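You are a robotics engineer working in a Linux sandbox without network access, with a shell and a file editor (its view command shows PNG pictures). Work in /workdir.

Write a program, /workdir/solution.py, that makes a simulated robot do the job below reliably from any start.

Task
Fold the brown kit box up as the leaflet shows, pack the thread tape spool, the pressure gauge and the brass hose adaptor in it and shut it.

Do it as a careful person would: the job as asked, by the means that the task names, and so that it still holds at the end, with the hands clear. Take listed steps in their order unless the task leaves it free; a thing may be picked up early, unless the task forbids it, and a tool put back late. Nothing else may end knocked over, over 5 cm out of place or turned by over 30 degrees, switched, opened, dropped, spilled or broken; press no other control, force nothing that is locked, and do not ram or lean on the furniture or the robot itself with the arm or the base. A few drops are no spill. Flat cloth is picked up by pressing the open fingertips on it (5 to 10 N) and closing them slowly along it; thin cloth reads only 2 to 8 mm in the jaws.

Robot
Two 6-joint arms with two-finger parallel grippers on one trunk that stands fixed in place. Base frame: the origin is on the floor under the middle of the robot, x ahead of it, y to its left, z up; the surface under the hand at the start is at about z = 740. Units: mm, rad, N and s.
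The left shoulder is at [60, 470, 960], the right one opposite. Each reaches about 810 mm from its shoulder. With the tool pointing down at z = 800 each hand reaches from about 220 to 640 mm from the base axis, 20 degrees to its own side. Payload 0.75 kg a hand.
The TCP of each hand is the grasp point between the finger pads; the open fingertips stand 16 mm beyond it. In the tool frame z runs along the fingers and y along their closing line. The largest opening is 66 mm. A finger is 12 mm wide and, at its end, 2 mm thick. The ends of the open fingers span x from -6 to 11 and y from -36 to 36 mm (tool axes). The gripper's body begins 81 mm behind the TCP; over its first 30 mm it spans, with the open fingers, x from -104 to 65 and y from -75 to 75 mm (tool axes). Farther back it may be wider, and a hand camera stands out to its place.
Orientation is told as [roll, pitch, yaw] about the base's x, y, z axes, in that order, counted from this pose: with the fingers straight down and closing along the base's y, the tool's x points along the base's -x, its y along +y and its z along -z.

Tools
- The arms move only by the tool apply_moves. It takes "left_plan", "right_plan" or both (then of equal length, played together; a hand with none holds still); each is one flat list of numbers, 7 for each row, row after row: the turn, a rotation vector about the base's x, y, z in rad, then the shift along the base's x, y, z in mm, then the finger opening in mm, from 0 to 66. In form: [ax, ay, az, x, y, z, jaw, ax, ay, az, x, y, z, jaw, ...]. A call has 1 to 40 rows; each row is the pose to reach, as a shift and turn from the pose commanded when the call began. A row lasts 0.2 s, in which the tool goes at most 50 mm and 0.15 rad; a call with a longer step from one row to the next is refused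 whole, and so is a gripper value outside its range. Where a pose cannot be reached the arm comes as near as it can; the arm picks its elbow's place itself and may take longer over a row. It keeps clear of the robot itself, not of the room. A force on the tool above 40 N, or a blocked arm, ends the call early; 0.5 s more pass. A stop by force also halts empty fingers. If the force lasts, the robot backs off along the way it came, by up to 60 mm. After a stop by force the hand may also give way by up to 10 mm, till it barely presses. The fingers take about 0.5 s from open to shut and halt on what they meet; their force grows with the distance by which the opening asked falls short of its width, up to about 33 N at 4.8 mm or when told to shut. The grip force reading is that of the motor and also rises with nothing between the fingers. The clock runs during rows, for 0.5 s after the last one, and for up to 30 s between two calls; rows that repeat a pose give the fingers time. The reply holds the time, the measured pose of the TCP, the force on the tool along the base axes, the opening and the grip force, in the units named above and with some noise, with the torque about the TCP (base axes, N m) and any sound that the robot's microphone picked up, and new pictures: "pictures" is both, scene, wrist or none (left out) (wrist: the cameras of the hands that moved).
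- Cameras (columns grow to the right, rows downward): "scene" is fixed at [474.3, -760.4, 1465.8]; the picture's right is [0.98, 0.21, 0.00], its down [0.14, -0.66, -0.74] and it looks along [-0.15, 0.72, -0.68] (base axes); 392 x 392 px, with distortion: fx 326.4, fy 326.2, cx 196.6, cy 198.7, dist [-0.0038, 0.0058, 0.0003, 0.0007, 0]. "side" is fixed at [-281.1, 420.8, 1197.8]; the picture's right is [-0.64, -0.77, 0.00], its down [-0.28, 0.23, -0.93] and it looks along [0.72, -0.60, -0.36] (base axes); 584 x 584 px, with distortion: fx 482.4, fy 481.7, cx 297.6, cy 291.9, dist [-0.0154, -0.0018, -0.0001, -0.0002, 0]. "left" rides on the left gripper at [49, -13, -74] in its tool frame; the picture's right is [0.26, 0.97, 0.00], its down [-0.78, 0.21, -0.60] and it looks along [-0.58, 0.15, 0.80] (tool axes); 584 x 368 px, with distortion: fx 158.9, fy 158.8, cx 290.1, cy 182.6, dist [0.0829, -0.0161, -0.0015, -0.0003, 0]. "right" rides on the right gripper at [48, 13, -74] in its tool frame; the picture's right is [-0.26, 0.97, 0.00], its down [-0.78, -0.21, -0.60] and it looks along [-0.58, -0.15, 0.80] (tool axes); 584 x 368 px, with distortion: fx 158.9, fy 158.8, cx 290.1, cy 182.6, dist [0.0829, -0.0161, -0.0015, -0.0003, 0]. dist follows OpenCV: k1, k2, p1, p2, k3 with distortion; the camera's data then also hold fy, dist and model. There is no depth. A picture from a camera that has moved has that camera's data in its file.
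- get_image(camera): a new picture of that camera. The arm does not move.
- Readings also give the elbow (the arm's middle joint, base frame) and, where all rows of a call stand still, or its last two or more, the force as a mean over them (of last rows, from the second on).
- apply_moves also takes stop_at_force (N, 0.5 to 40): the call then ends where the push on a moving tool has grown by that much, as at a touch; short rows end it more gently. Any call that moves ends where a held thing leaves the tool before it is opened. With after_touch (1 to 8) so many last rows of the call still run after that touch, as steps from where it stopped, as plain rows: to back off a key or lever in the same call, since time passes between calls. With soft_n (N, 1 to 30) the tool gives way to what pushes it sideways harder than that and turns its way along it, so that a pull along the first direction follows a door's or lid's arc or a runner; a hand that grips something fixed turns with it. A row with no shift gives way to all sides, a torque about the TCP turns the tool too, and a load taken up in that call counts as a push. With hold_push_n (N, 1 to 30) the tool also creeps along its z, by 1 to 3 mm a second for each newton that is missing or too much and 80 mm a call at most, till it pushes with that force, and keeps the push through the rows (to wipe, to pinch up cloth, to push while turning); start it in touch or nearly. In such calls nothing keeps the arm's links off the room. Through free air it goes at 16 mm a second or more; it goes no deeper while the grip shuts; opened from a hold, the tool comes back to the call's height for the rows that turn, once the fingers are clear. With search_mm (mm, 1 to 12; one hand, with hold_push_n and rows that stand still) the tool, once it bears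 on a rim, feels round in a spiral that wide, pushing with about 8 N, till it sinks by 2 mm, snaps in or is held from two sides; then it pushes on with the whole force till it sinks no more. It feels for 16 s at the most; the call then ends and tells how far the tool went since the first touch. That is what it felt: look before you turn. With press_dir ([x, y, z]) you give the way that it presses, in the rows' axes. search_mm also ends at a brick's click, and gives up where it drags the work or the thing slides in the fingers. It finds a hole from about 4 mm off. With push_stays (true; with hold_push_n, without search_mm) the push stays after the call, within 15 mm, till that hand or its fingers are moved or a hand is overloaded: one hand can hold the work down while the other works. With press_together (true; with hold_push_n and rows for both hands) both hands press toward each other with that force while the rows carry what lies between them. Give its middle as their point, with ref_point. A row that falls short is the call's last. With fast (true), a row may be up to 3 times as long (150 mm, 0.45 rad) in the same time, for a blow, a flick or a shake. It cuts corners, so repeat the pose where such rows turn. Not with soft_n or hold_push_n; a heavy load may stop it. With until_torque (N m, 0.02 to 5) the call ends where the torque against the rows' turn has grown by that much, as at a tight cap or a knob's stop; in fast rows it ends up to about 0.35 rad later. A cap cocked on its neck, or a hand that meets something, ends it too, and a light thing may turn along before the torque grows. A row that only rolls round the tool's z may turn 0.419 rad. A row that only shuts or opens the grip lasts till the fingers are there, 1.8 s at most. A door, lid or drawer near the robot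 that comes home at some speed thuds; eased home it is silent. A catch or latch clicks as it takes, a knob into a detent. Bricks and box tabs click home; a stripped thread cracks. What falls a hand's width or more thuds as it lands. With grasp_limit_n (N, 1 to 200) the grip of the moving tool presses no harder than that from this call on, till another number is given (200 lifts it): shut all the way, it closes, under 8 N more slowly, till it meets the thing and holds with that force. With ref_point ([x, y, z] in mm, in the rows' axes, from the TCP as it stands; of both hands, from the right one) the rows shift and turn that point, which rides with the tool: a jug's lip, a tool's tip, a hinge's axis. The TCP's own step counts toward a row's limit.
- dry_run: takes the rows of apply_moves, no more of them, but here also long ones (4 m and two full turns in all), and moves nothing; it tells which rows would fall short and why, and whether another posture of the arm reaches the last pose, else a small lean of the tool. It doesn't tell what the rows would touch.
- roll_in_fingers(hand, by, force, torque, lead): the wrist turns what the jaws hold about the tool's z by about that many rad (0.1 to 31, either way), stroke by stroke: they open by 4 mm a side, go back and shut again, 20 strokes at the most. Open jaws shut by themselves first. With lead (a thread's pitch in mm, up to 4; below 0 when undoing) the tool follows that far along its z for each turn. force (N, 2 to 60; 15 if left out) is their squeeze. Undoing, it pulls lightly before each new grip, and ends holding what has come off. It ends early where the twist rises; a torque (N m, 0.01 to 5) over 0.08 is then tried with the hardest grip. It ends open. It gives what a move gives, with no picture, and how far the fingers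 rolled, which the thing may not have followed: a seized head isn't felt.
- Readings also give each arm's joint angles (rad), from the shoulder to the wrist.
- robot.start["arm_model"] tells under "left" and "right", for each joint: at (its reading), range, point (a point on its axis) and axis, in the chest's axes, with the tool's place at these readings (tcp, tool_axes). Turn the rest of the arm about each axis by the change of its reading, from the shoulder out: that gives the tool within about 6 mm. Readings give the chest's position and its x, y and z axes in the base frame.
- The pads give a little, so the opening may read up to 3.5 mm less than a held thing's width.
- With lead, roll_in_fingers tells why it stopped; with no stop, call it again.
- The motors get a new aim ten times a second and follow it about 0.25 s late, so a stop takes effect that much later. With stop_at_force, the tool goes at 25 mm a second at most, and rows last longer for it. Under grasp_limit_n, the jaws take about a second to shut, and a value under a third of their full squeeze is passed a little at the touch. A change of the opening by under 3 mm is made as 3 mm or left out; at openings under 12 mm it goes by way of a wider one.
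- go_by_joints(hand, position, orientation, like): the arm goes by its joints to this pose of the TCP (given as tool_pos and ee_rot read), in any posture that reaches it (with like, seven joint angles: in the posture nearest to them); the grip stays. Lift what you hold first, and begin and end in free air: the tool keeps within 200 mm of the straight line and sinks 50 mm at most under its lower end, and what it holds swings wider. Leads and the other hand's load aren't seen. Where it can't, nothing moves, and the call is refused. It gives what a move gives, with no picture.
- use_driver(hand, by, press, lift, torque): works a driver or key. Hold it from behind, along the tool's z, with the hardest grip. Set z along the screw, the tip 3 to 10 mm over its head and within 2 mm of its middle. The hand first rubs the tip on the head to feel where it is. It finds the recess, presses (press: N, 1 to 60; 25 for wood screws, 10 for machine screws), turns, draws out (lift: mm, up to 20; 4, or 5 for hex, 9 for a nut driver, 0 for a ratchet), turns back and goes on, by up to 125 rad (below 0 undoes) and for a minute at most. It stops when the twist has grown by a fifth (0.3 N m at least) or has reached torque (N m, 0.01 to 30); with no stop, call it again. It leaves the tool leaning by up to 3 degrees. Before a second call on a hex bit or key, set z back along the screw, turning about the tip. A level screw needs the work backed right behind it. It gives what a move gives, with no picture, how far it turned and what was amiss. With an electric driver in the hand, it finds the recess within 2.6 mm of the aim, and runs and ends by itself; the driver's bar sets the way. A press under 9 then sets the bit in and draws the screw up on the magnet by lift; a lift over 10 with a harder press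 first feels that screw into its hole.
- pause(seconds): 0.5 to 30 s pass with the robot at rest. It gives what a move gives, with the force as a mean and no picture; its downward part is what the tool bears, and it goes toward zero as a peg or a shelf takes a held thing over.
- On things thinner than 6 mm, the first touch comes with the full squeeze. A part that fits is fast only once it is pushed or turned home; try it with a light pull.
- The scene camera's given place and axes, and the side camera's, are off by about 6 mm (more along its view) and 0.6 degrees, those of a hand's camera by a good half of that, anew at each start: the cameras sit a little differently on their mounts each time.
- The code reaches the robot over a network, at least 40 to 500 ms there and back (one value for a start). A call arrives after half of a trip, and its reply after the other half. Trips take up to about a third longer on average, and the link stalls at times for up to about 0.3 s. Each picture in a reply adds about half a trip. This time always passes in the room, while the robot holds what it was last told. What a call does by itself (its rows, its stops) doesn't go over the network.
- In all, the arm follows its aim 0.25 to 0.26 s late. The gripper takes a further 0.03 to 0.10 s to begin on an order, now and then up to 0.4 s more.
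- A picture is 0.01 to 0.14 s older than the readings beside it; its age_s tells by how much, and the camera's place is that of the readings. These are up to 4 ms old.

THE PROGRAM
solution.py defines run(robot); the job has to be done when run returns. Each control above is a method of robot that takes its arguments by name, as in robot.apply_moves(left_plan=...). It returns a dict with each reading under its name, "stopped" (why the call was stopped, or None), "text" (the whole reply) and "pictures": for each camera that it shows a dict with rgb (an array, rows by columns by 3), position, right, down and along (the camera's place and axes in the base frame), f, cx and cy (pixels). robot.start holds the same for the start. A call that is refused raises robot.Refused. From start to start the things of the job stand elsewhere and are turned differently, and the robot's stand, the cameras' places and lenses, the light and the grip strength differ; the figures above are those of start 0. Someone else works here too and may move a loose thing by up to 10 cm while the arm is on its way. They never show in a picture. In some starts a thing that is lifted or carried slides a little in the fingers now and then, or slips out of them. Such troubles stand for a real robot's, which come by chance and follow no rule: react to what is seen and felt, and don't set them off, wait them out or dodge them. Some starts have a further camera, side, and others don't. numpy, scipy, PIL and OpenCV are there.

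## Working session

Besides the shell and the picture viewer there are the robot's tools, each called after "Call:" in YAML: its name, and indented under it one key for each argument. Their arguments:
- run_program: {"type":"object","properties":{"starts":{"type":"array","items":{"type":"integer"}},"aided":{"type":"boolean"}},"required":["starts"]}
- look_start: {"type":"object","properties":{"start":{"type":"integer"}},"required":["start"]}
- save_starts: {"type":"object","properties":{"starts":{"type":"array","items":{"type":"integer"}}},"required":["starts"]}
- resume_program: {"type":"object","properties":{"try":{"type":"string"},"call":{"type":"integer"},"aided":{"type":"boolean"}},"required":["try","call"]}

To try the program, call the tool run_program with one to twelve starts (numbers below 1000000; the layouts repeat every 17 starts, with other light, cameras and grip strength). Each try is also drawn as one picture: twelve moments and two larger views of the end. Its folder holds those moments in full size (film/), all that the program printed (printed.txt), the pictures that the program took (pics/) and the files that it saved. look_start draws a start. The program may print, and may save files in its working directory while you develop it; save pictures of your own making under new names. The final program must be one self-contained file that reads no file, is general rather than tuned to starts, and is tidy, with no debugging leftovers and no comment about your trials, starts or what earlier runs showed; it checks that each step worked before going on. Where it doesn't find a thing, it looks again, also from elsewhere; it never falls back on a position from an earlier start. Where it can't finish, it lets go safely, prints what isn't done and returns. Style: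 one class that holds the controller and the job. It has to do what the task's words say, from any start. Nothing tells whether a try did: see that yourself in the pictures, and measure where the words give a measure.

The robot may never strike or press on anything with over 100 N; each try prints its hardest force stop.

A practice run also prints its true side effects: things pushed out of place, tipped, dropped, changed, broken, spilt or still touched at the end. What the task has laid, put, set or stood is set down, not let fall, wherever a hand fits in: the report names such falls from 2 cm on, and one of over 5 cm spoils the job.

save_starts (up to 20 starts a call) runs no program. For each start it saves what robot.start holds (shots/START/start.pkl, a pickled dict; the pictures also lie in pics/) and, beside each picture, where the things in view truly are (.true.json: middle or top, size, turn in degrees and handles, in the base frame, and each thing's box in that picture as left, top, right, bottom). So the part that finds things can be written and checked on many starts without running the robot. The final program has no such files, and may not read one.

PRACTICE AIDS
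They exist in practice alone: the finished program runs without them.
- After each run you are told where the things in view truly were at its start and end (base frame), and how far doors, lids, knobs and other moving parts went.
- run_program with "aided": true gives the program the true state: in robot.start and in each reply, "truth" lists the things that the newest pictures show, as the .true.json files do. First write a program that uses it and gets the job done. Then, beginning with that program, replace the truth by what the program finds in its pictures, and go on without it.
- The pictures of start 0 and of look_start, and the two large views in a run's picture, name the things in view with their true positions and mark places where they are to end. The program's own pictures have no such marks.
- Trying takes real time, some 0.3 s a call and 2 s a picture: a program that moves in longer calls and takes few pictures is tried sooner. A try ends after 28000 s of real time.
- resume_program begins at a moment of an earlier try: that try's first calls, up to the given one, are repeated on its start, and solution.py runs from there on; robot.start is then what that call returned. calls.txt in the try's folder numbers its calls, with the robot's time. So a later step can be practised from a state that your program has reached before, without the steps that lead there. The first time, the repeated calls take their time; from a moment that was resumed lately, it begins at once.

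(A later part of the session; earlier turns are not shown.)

```bash
cd /workdir && ls && wc -l part_*.py core.py devc.py && cat solution.py
```

```text
__pycache__
an.py
an2.py
an3.py
an4.py
box.py
build.sh
cal.pkl
core.py
dev.py
dev2.py
dev3.py
devc.py
dry.py
e1.py
e2.py
e3.py
e4.py
ed.py
exp_lid.py
fit0.py
fitfinger.py
geo.py
kin.py
lg.sh
m1.txt
m2.txt
mk.sh
mock.py
mock.txt
mount.py
old1
p1.py
part_head.py
part_job.py
part_motion.py
part_plan.py
part_vision.py
pics
runs
shots
show.py
solution.py
start0
t1.py
t2.py
t3.py
t4.py
t5.py
t6.py
t7.py
t8.py
t9.py
tools.py
top.py
trial.py
v
v1.py
v2.py
   254 part_head.py
   871 part_job.py
   185 part_motion.py
   355 part_plan.py
   356 part_vision.py
  2021 core.py
    68 devc.py
  4110 total
import sys; sys.path.insert(0,'/workdir')
from devc import *
def run(robot): session(robot, state='/workdir/runs/054_start0/state128.pkl', until=lambda d:len(d.done)>=8, probing=True)
```

```bash
cd /workdir && cat part_head.py part_motion.py
```

```text
"""Fold the kit box, pack the spool, the gauge and the adaptor in it and shut it.

Lengths are in mm, angles of the card in degrees, everything else in radians.
The box frame lies in the middle of the base: x along its long side, y toward the lid.
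"""
import re
from collections import namedtuple

import cv2
import numpy as np
from scipy.sparse import coo_matrix
from scipy.sparse.csgraph import dijkstra
from scipy.spatial import ConvexHull
from scipy.spatial.transform import Rotation

HANDS = ('left', 'right')
OTHER = {'left': 'right', 'right': 'left'}
X, Y, Z = np.eye(3)
TABLE = 740.0
PLATE = (200.0, 876.0)                       # the robot's own plate reaches to this x and z
PUSH_JAW = 30.0                              # the opening when one pad pushes a panel
LIFT_PUSHES = (14.0, 17.0, 19.0)             # how hard it pushes at a panel's edge to lift it by friction, try by try
BRACE = 0.6                                  # the share of a push that the holding hand takes up
HALF = 1.4                                   # half the thickness of the card

# The arms: links, limits, joint friction (as lag) and joint stiffness (N mm / rad).
UPPER, FORE, HAND = np.array([59.5, 0, 300.0]), 300.0, 199.7
Q_LOW = np.array([-3.05, -1.81, 0.04, -3.05, 0.15, -3.05])
Q_HIGH = np.array([3.05, 1.22, 3.10, 3.05, 2.19, 3.05])
PLAY = np.array([3.9, 11.8, 8.0, 2.7, 2.6, 5.5]) / 1000
STIFF = np.array([75, 265, 200, 55, 200, 15]) * 1000.0
DOWN = np.diag([-1.0, 1.0, -1.0])            # the tool pointing straight down
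TIP = np.array([4.3, 0, 15.7])               # from the TCP to the middle of the fingertips

# The gripper as balls (x, y, z, radius) about TIP; those of a finger move with the jaw.
FINGER_BALLS = np.array([[0, 1, -5, 6], [-1, 4, -16, 9], [-2, 8, -32, 14], [-3, 13, -52, 20], [-4, 17, -76, 25]])
BODY_BALLS = np.array([[-4, -56, -110, 26], [-4, -20, -110, 28], [-4, 20, -110, 28], [-4, 56, -110, 26],
                       [44, -10, -94, 21], [44, 10, -94, 21], [-85, 0, -135, 38], [-45, 0, -140, 32],
                       [-4, 0, -150, 36], [-4, 0, -185, 38], [-4, 0, -218, 46]])
# Corners of one finger about TIP, y from its pad: at its end and 30 mm up.
FINGER_END = np.array([[4.9, 0, 0.4], [4.9, 2, 0.4], [-4.9, 2, -0.4], [-4.9, 0, -0.4]])
FINGER_UP = np.array([[10.7, 0, -30], [10.7, 14.5, -30], [-15.6, 14.5, -30], [-15.6, 0, -30]])


def mirrored(half):
    return half + [(-x, y) for x, y in half[::-1]]


# The blank: name -> parent, a point of the crease, the way the panel lies from it, outline.
PANELS = {
    'base': (None, (0, 0), (0, 1), mirrored([(81.5, -66.6), (81.5, 66.6)])),
    'front': ('base', (0, -66.6), (0, -1), mirrored([(81.5, -117.5), (81.5, -66.6)])),
    'top': ('front', (0, -117.5), (0, -1), mirrored([(79.5, -124.4), (79.5, -117.5)])),
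    'inner': ('top', (0, -124.4), (0, -1), mirrored([(77, -171.9), (79.3, -124.4)])),
    'back': ('base', (0, 66.6), (0, 1), mirrored([(80.3, 66.6), (80.3, 117.7)])),
    'lid': ('back', (0, 117.7), (0, 1), mirrored([(77.5, 117.7), (77.5, 240.6)])),
    'flap': ('lid', (0, 240.6), (0, 1), mirrored([(72.3, 240.6), (60.5, 282.6)])),
}
for end, sign in (('+', 1), ('-', -1)):
    for name, parent, crease, way, corners in (
            ('side', 'base', (81.5, 0), (1, 0), [(81.5, -63.3), (132.9, -63.3), (132.9, 63.3), (81.5, 63.3)]),
            ('front ear', 'side' + end, (0, -63.3), (0, -1),
             [(83.1, -121.4), (121, -121.4), (130.9, -101.4), (130.9, -63.3), (83.1, -63.3)]),
            ('back ear', 'side' + end, (0, 63.3), (0, 1),
             [(83.1, 63.3), (130.9, 63.3), (130.9, 101.4), (121, 121.4), (83.1, 121.4)]),
            ('wing', 'lid', (77.3, 0), (1, 0),
             [(77.3, 122.5), (94.7, 130.8), (109.8, 150.7), (120.1, 171.2), (120.1, 216.8), (77.3, 233.5)])):
        PANELS[name + end] = (parent, (sign * crease[0], crease[1]), (sign * way[0], way[1]),
                              [(sign * x, y) for x, y in corners][::sign])
NAMES = list(PANELS)
HINGES = NAMES[1:]

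# The panels that are raised by their edge and pressed over: where they are lifted and where pushed on,
# the spots (x, y, dislike) at which the other hand may hold the card down, the angle to press them to,
# the crease's force at the edge, the extra force at the end and the seconds that it is kept up,
# and the angle that they spring back to and the least that will do.
Overfold = namedtuple('Overfold', 'edge further spots most crease pry dwell rest least')
OVERFOLDS = {'flap': Overfold((0, 282.6), (0, 282.6), [(x, y, ((y - 195) / 30) ** 2 + (x / 15) ** 2)
                                                       for x in (-20, 0, 20) for y in (150, 170, 190)], 108, 4.8, 0, 0, 57, 45)}
for end, sign in (('+', 1), ('-', -1)):
    OVERFOLDS['side' + end] = Overfold((sign * 132.9, 25), (sign * 132.9, -20), [
        (-sign * x, y, ((y - 30) / 45) ** 2) for x in (20, 40, 58) for y in (15, 40, 55, 80)], 155, 3.8, 8, 8, 93, 87.5)
    OVERFOLDS['wing' + end] = Overfold((sign * 120.1, 190), (sign * 120.1, 200), [
        (-sign * x, y, ((y - 180) / 40) ** 2 + (x / 60) ** 2) for x in (10, 25, 40) for y in (140, 160, 180, 205, 225)], 158, 3.6, 0, 8, 96, 89)
EAR_SPOTS = [(x, y, .3 * (abs(y) > 60)) for x in (-40, 0, 40) for y in (-150, -95, -30, 30, 95, 150, 200)]
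FRONT_SPOTS = [(x, y, (x / 40) ** 2 + ((y - 5) / 22) ** 2) for x in (-25, 0, 25) for y in (5, 16, 27)]

MAT = np.array([85.0, 125.0, 100.0])         # the colour of the table's mat, to which pictures are balanced
# The leaflet's board: half its width, its height, and how far it leans back from its foot.
LEAFLET = (210.0, 265.0, 135.0)
# The parts: radius, height, width in the jaws, their colour from above and the radii at which it shows.
PARTS = {
    'adaptor': (20.0, 22.0, 36.0, 'brass', (14,)),
    'spool': (27.0, 18.0, 54.0, 'red', (23.5,)),
    'gauge': (21.5, 21.0, 43.0, 'white', (6, 14)),
}
# Where they go in the box (x, y, the stem's yaw), and along which yaw the jaws close there.
BERTHS = {'adaptor': ((9, -25, 0), 0), 'spool': ((-39, 3, 0), np.pi / 2), 'gauge': ((43, 10, np.pi), np.pi / 2)}
STEM = 37.0                                  # how far the gauge's stem reaches from the middle of its dial

# What is estimated from the pictures: the errors of arms and cameras, and the box.
SLOT, SPREAD = {}, []
for key, spread in (
        *[(hand, [.02, .015, .02, .05, .04, .045] + [2] * 3 + [1.5] * 3 + [.005] * 3) for hand in HANDS],
        *[(hand + ' here', [1.1] * 3 + [.005] * 3) for hand in HANDS],
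        *[(camera, [6] * 3 + [.011] * 3) for camera in ('scene', 'side')],
        ('box', [20, 20, .1]), ('folds', [.01] * len(HINGES))):
    SLOT[key] = slice(len(SPREAD), len(SPREAD) + len(spread))
    SPREAD += spread
SPREAD = np.array(SPREAD, float)


def turn(vector):
    return Rotation.from_rotvec(vector).as_matrix()


def turn_of(matrix):
    return Rotation.from_matrix(matrix).as_rotvec()


def about(axis, angle):
    """Rotation matrices about the y (1) or z (2) axis, for any array of angles."""
    angle = np.asarray(angle, float)
    a, b = (axis + 1) % 3, (axis + 2) % 3
    out = np.zeros(angle.shape + (3, 3))
    out[..., axis, axis] = 1
    out[..., a, a] = out[..., b, b] = np.cos(angle)
    out[..., b, a] = np.sin(angle)
    out[..., a, b] = -np.sin(angle)
    return out


def unit(v):
    return v / (np.linalg.norm(v, axis=-1, keepdims=True) + 1e-12)


def apply(matrix, v):
    return (matrix @ np.asarray(v, float)[..., None])[..., 0]


def wrap(angle):
    return (angle + np.pi) % (2 * np.pi) - np.pi


def leaning(toward, tilt, roll=0):
    """The tool tilted so that it points down and toward an azimuth, rolled first (degrees)."""
    a = np.radians(toward)
    return turn(np.radians(tilt) * np.array([np.sin(a), -np.cos(a), 0])) @ about(2, np.radians(roll)) @ DOWN


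def project(view, points):
    """Pixels of points in a view; points behind the lens land far outside the picture."""
    p = (points - view['eye']) @ view['axes']
    depth = np.maximum(p[..., 2], 1e-3)
    x, y = p[..., 0] / depth, p[..., 1] / depth
    k1, k2, p1, p2, _ = view['dist']
    r2 = np.minimum(x * x + y * y, 6)
    gain = 1 + k1 * r2 + k2 * r2 * r2
    u = (x * gain + 2 * p1 * x * y + p2 * (r2 + 2 * x * x)) * view['f'] + view['cx']
    v = (y * gain + p1 * (r2 + 2 * y * y) + 2 * p2 * x * y) * view['fy'] + view['cy']
    return np.where(((p[..., 2] < 1) | (r2 > 5))[..., None], -1e3, np.stack([u, v], -1))


def sample(image, pixels):
    pixels = np.asarray(pixels, np.float32)
    return cv2.remap(image, pixels[..., 0], pixels[..., 1], cv2.INTER_LINEAR)


def colours(image):
    """Which pixels of a balanced picture show which stuff."""
    r, g, b = np.moveaxis(image, -1, 0)
    warm, yellow = (r - g) / (r + g + 8), (g - b) / (g + b + 8)
    return {'mat': (warm < -.08) & (yellow > .02) & (g > 28),
            'card': (warm > .02) & (yellow > .07) & (abs(yellow - warm - .02) < .1) & (r > 42),
            'brass': (warm > -.02) & (yellow - warm > .13) & (r > 60),
            'red': (warm - yellow > .14) & (r > 80),
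            'white': (b > 135) & (abs(warm) < .06) & (yellow < .06)}


def grid(*ticks):
    """All combinations of the values in some lists, one to a row."""
    return np.stack(np.meshgrid(*ticks, indexing='ij'), -1).reshape(-1, len(ticks)).astype(float)


def ring(radius, height, count=12):
    return about(2, np.arange(count) * 2 * np.pi / count) @ [radius, 0, height]


def placed(points, places):
    """Points of a thing as they lie in the room when it stands on the table at places (x, y, yaw)."""
    places = np.asarray(places, float)
    return points @ np.swapaxes(about(2, places[..., 2]), -1, -2) + (places * [1, 1, 0] + TABLE * Z)[..., None, :]


def best_place(score, middle, span, step, rounds=3):
    """Search a grid of places (x, y, yaw) for the highest score, then finer ones around it."""
    span, step = np.array(span, float), np.array(step, float)
    for _ in range(rounds):
        places = middle + grid(*[np.arange(-round(a / b), round(a / b) + 1) * b for a, b in zip(span, step)])
        scores = np.concatenate([score(some) for some in np.array_split(places, len(places) // 2000 + 1)])
        middle, span, step = places[scores.argmax()], np.minimum(span, step * 4 / 3), step / 3
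    return middle, scores.max()


def peak(values, index):
    """The offset from an index to the top of the parabola through its neighbours, row by row."""
    rows = np.arange(len(index))
    a, b, c = (values[rows, index + k] for k in (-1, 0, 1))
    return np.clip((a - c) / np.minimum(2 * (a - 2 * b + c), -1e-6), -1, 1)


# The ways to hold the tool that the planner picks from, in the box frame: (toward, tilt, roll).
STANCES = np.array([(toward, tilt, roll) for tilt in (0, 10, 20, 30, 40, 50)
                    for toward in (range(0, 360, 30) if tilt else [0]) for roll in range(0, 360, 30)], float)
STANCE_AXES = np.array([leaning(*stance) for stance in STANCES])

# The ways in which a hand might do a step: for each, the tool's axes and the fingertips at some
# poses, and how much it is disliked. Touching says that the fingers are meant to meet the card;
# push is the force that the hand exerts at the first pose; at so many last poses it works alone.
Track = namedtuple('Track', 'axes tips jaw dislike touching push alone', defaults=[np.zeros(3), 0])


def track(axes, tips, jaw, dislike, touching=True):
    tips = np.broadcast_to(tips, (len(axes),) + np.shape(tips)[-2:])
    axes = np.broadcast_to(axes if axes.ndim == 4 else axes[:, None], tips.shape + (3,))
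    return Track(axes, tips, jaw, dislike + np.zeros(len(axes)), touching)


def carried(ways, start, goal):
    """A track as it goes along with a thing from one place (x, y, yaw) to another, or to many."""
    goal = np.asarray(goal)[..., None, None, :]
    swing = about(2, goal[..., 2] - start[2])
    return ways._replace(axes=swing @ ways.axes, tips=apply(swing, ways.tips - start * [1, 1, 0]) + goal * [1, 1, 0],
                         push=swing[..., 0, 0, :, :] @ ways.push)


def in_company(ways):
    """A track without the poses at which the other hand has left."""
    count = ways.tips.shape[-2] - ways.alone
    return ways._replace(axes=ways.axes[..., :count, :, :], tips=ways.tips[..., :count, :], alone=0)


def hand_balls(axes, tip, jaw):
    """The centres and radii of balls that fill a gripper, the fingers first, for any array of poses."""
    finger = FINGER_BALLS + np.array([0, jaw / 2, 0, 0])
    own = np.r_[finger, finger * [1, -1, 1, 1], BODY_BALLS]
    return tip[..., None, :] + own[:, :3] @ np.swapaxes(axes, -1, -2), own[:, 3]


def balls_at(points, radius):
    points = np.reshape(points, (-1, 3))
    return np.c_[points, np.full(len(points), radius)]


class KitBoxJob:
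    """The controller of both arms, what they see, and the job."""

    def __init__(self, robot):
        self.robot = robot
        self.reading = dict(robot.start)
        self.fixed = [c for c in ('scene', 'side') if c in robot.start['pictures']]
        chest = np.array(robot.start['chest position'])
        self.shoulder = {h: chest + robot.start['arm_model'][h]['point'][1] for h in HANDS}
        self.state, self.doubt = np.zeros(len(SPREAD)), np.diag(SPREAD ** 2)
        self.state[SLOT['box']] = 420, 100, 0
        self.mount, self.looked_from, self.balance = {}, {}, {}
        self.aim = {h: self.joints(h) for h in HANDS}
        self.command = {h: (DOWN, self.read_pose(h)[1]) for h in HANDS}
        self.jaw = {h: float(np.clip(self.reading[h + '_opening'], 0, 66)) for h in HANDS}
        self.load = {h: np.zeros(3) for h in HANDS}
        self.drift = {h: np.zeros(6) for h in HANDS}
        self.lag = {h: np.r_[0, 0, -9, np.zeros(3), 0, -.005, -.004, 0, 0, 0, -.015, 0, PLAY] for h in HANDS}
        self.lag_doubt = {h: np.diag(np.r_[[3.0] * 3, [.002] * 3, [.008] * 6, .015, .015, PLAY * .25] ** 2)
                          for h in HANDS}
        self.obstacles, self.edges = np.zeros((0, 3)), np.array([[0, 0, -1e3]])
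        self.parts, self.packed, self.stuck, self.packers = {}, set(), set(), []
        self.holder, self.heard, self.arm_gap = None, '', 6
        self.pressed, self.done = {}, []

    # ---- the arms -------------------------------------------------------------------------

    def arm_pose(self, hand, q):
        """Tool axes, TCP, elbow and wrist at joint angles q, as the robot reckons them."""
        waist = about(2, q[..., 0])
        elbow = self.shoulder[hand] + waist @ about(1, q[..., 1]) @ UPPER
        forearm = waist @ about(1, q[..., 1] + q[..., 2])
        wrist = elbow + forearm[..., 2] * FORE
        axes = forearm @ about(2, q[..., 3]) @ about(1, q[..., 4]) @ about(2, q[..., 5])
        return axes, wrist + axes[..., 2] * HAND, elbow, wrist

    def arm_joints(self, hand, axes, tcp):
        """The inverse of arm_pose, elbow up; a pose too far away puts the elbow past its limit."""
        w = tcp - axes[..., 2] * HAND - self.shoulder[hand]
        far, upper, bend = np.linalg.norm(w, axis=-1), np.linalg.norm(UPPER), np.arctan2(UPPER[0], UPPER[2])
        q0 = np.arctan2(w[..., 1], w[..., 0])
        inner = np.arccos(np.clip((far ** 2 - upper ** 2 - FORE ** 2) / (2 * upper * FORE), -1, 1))
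        q1 = (np.arctan2(np.hypot(w[..., 0], w[..., 1]), w[..., 2]) - bend
              - np.arctan2(FORE * np.sin(inner), upper + FORE * np.cos(inner)))
        q2 = inner + bend - np.maximum(far - upper - FORE + 1, 0)
        m = np.swapaxes(about(2, q0) @ about(1, q1 + q2), -1, -2) @ axes
        return np.stack([q0, q1, q2, np.arctan2(m[..., 1, 2], m[..., 0, 2]), np.arccos(np.clip(m[..., 2, 2], -1, 1)),
                         np.arctan2(m[..., 2, 1], -m[..., 2, 0])], -1)

    def jacobian(self, hand, q):
        axes, tcp, elbow, wrist = self.arm_pose(hand, q)
        waist = about(2, q[..., 0])
        forearm = waist @ about(1, q[..., 1] + q[..., 2])
        spin = np.stack([waist[..., 2], waist[..., 1], waist[..., 1], forearm[..., 2],
                         (forearm @ about(2, q[..., 3]))[..., 1], axes[..., 2]], -2)
        levers = np.stack([tcp - self.shoulder[hand]] * 2 + [tcp - elbow] + [tcp - wrist] * 3, -2)
        return np.swapaxes(np.concatenate([np.cross(spin, levers), spin], -1), -1, -2)

    def read_pose(self, hand):
        axes = Rotation.from_euler('xyz', self.reading[hand + '_ee_rot']).as_matrix() @ DOWN
        return axes, np.array(self.reading[hand + '_tool_pos'], float)

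    def joints(self, hand):
        return self.arm_joints(hand, *self.read_pose(hand))

    def pose(self, hand, q=None, state=None):
        """Where the hand truly is (tool axes, fingertips) when its joints read q."""
        state = self.state if state is None else state
        error, here = state[SLOT[hand]], state[SLOT[hand + ' here']]
        axes, tcp = self.arm_pose(hand, (self.joints(hand) if q is None else q) + error[:6])[:2]
        return axes @ turn(error[12:] + here[3:]), tcp + axes @ (TIP + error[9:12]) + error[6:9] + here[:3]

    def joints_for(self, hand, axes, tip):
        """The inverse of pose."""
        error, here = self.state[SLOT[hand]], self.state[SLOT[hand + ' here']]
        axes = axes @ turn(error[12:] + here[3:]).T
        return self.arm_joints(hand, axes, tip - axes @ (TIP + error[9:12]) - error[6:9] - here[:3]) - error[:6]

    def lag_terms(self, hand, q, drift):
        """How the command has to lead the tool, per coefficient: offset, sag and friction."""
        J = self.jacobian(hand, q)
        _, _, elbow, wrist = self.arm_pose(hand, q)
        lever = [np.hypot(*(wrist - self.shoulder[hand])[:2]) / 500, np.hypot(*(wrist - elbow)[:2]) / 300]
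        return np.hstack([np.eye(6), J, J[:, 1:3] * lever, J * drift]), J

    def rows_along(self, hand, stops, step=25.0):
        """Rows (joints, jaw, force) on straight lines through stops: (axes, tip, jaw, force), None to keep."""
        now = (*self.pose(hand, self.aim[hand]), self.jaw[hand], self.load[hand])
        rows = []
        for stop in stops:
            to = tuple(a if b is None else b for a, b in zip(now, (*stop, None, None, None, None)))
            swing = turn_of(to[0] @ now[0].T)
            count = max(1, np.linalg.norm(to[1] - now[1]) / step, np.linalg.norm(swing) / min(.11, step / 90),
                        np.linalg.norm(to[3] - now[3]) / 3)
            for t in np.linspace(0, 1, int(np.ceil(count)) + 1)[1:]:
                tip, jaw, force = (a + (b - a) * t for a, b in zip(now[1:], to[1:]))
                rows.append((self.joints_for(hand, turn(swing * t) @ now[0], tip), jaw, force))
            now = to
        return rows

    def commands(self, hand, rows):
        """The poses to command so that a hand follows some rows, each with the state that it leaves."""
        last, drift, (axes, tcp), plan = self.aim[hand], self.drift[hand], self.command[hand], []
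        for q, jaw, force in rows:
            if (q < Q_LOW).any() or (q > Q_HIGH).any():
                raise RuntimeError(f'the {hand} arm cannot reach a pose')
            drift, last = np.clip(drift + (q - last) / .002, -1, 1), q
            terms, J = self.lag_terms(hand, q, drift)
            lead = terms @ self.lag[hand] + J @ (J[:3].T @ force / STIFF)
            want = self.arm_pose(hand, q)
            swing, shift = turn_of(turn(lead[3:]) @ want[0] @ axes.T), want[1] + lead[:3] - tcp
            axes = turn(swing * min(1, .148 / (np.linalg.norm(swing) + 1e-9))) @ axes
            tcp = tcp + shift * min(1, 49 / (np.linalg.norm(shift) + 1e-9))
            plan.append((axes, tcp, jaw, q, drift, force))
        return plan

    def play(self, rows, rest=1, free=True, carrying=False, pictures=None, **options):
        """Run rows for one hand or both; free says that they end touching nothing.

        Card that slips from between the fingers stops the robot too; then the rest of the rows is run.
        """
        count = max(len(own) for own in rows.values()) + rest
        rows = {hand: own + own[-1:] * (count - len(own)) for hand, own in rows.items()}
        plans = {hand: self.commands(hand, own) for hand, own in rows.items()}
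        for first in range(0, count, 40):
            call = dict(options, pictures=pictures) if pictures and first + 40 >= count else dict(options)
            for hand, plan in plans.items():
                axes0, tcp0 = self.command[hand]
                call[hand + '_plan'] = [float(v) for axes, tcp, jaw, *_ in plan[first:first + 40]
                                        for v in (*turn_of(axes @ axes0.T), *(tcp - tcp0), np.clip(jaw, 0, 66))]
            reply = self.take_in(self.robot.apply_moves(**call))
            trouble = reply['stopped'] or ''.join(re.findall(r'out of reach.*', reply['text']))
            row = re.search(r'row (\d+)', trouble)
            done = min(count, first + (int(row[1]) - 1 if row else 40))
            for hand, plan in plans.items():
                if done:
                    axes, tcp, self.jaw[hand], self.aim[hand], self.drift[hand], self.load[hand] = plan[done - 1]
                    self.command[hand] = (axes, tcp)
                if trouble:
                    self.lose_track(hand, bool(reply['stopped']))
            if 'left the tool' in trouble and not carrying:
                return self.play({hand: own[min(done, count - 1):] for hand, own in rows.items()}, 1, free, False, pictures, **options)
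            if trouble:
                self.arm_gap += 8 * ('other arm' in trouble)
                raise RuntimeError(f'a move ended early ({trouble})')
        for hand in plans:
            if free and hand != self.holder:
                self.learn_lag(hand)

    def take_in(self, reply):
        self.reading.update(reply)
        self.heard += ''.join(line for line in reply['text'].splitlines() if line.startswith('heard'))
        return reply

    def lose_track(self, hand, backed_off):
        """After a call that ended early the command is known only roughly; a stop makes the hand rest where it is."""
        if backed_off:
            self.aim[hand], self.command[hand] = self.joints(hand), self.read_pose(hand)
            self.drift[hand], self.load[hand] = np.zeros(6), np.zeros(3)
            self.lag[hand][:6] -= self.lag_terms(hand, self.aim[hand], self.drift[hand])[0] @ self.lag[hand]
        self.lag_doubt[hand][:6, :6] += np.diag([8.0] * 3 + [.02] * 3) ** 2

    def learn_lag(self, hand):
        terms, J = self.lag_terms(hand, self.aim[hand], self.drift[hand])
        miss = J @ (self.aim[hand] - self.joints(hand))
        doubt = self.lag_doubt[hand]
        doubt[:6, :6] += np.diag([.4] * 3 + [.0005] * 3) ** 2
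        expected = terms @ doubt @ terms.T + np.diag([.9] * 3 + [.004] * 3) ** 2
        surprise = miss @ np.linalg.solve(expected, miss)
        gain = doubt @ terms.T @ np.linalg.inv(expected * max(1, surprise / 25))
        self.lag[hand] += gain @ miss
        doubt -= gain @ terms @ doubt

    def move(self, hand, stops, step=25.0, **how):
        """Move one hand; a hand that holds the box down leans against the push."""
        rows = {hand: self.rows_along(hand, stops, step)}
        other = OTHER[hand]
        if other == self.holder and not how.get('free', True):
            rows[other] = [(self.aim[other], self.jaw[other], np.r_[-BRACE * force[:2], self.load[other][2]])
                           for _, _, force in rows[hand]]
        self.play(rows, **how)

    def wait(self, seconds):
        self.take_in(self.robot.pause(seconds=seconds))
```

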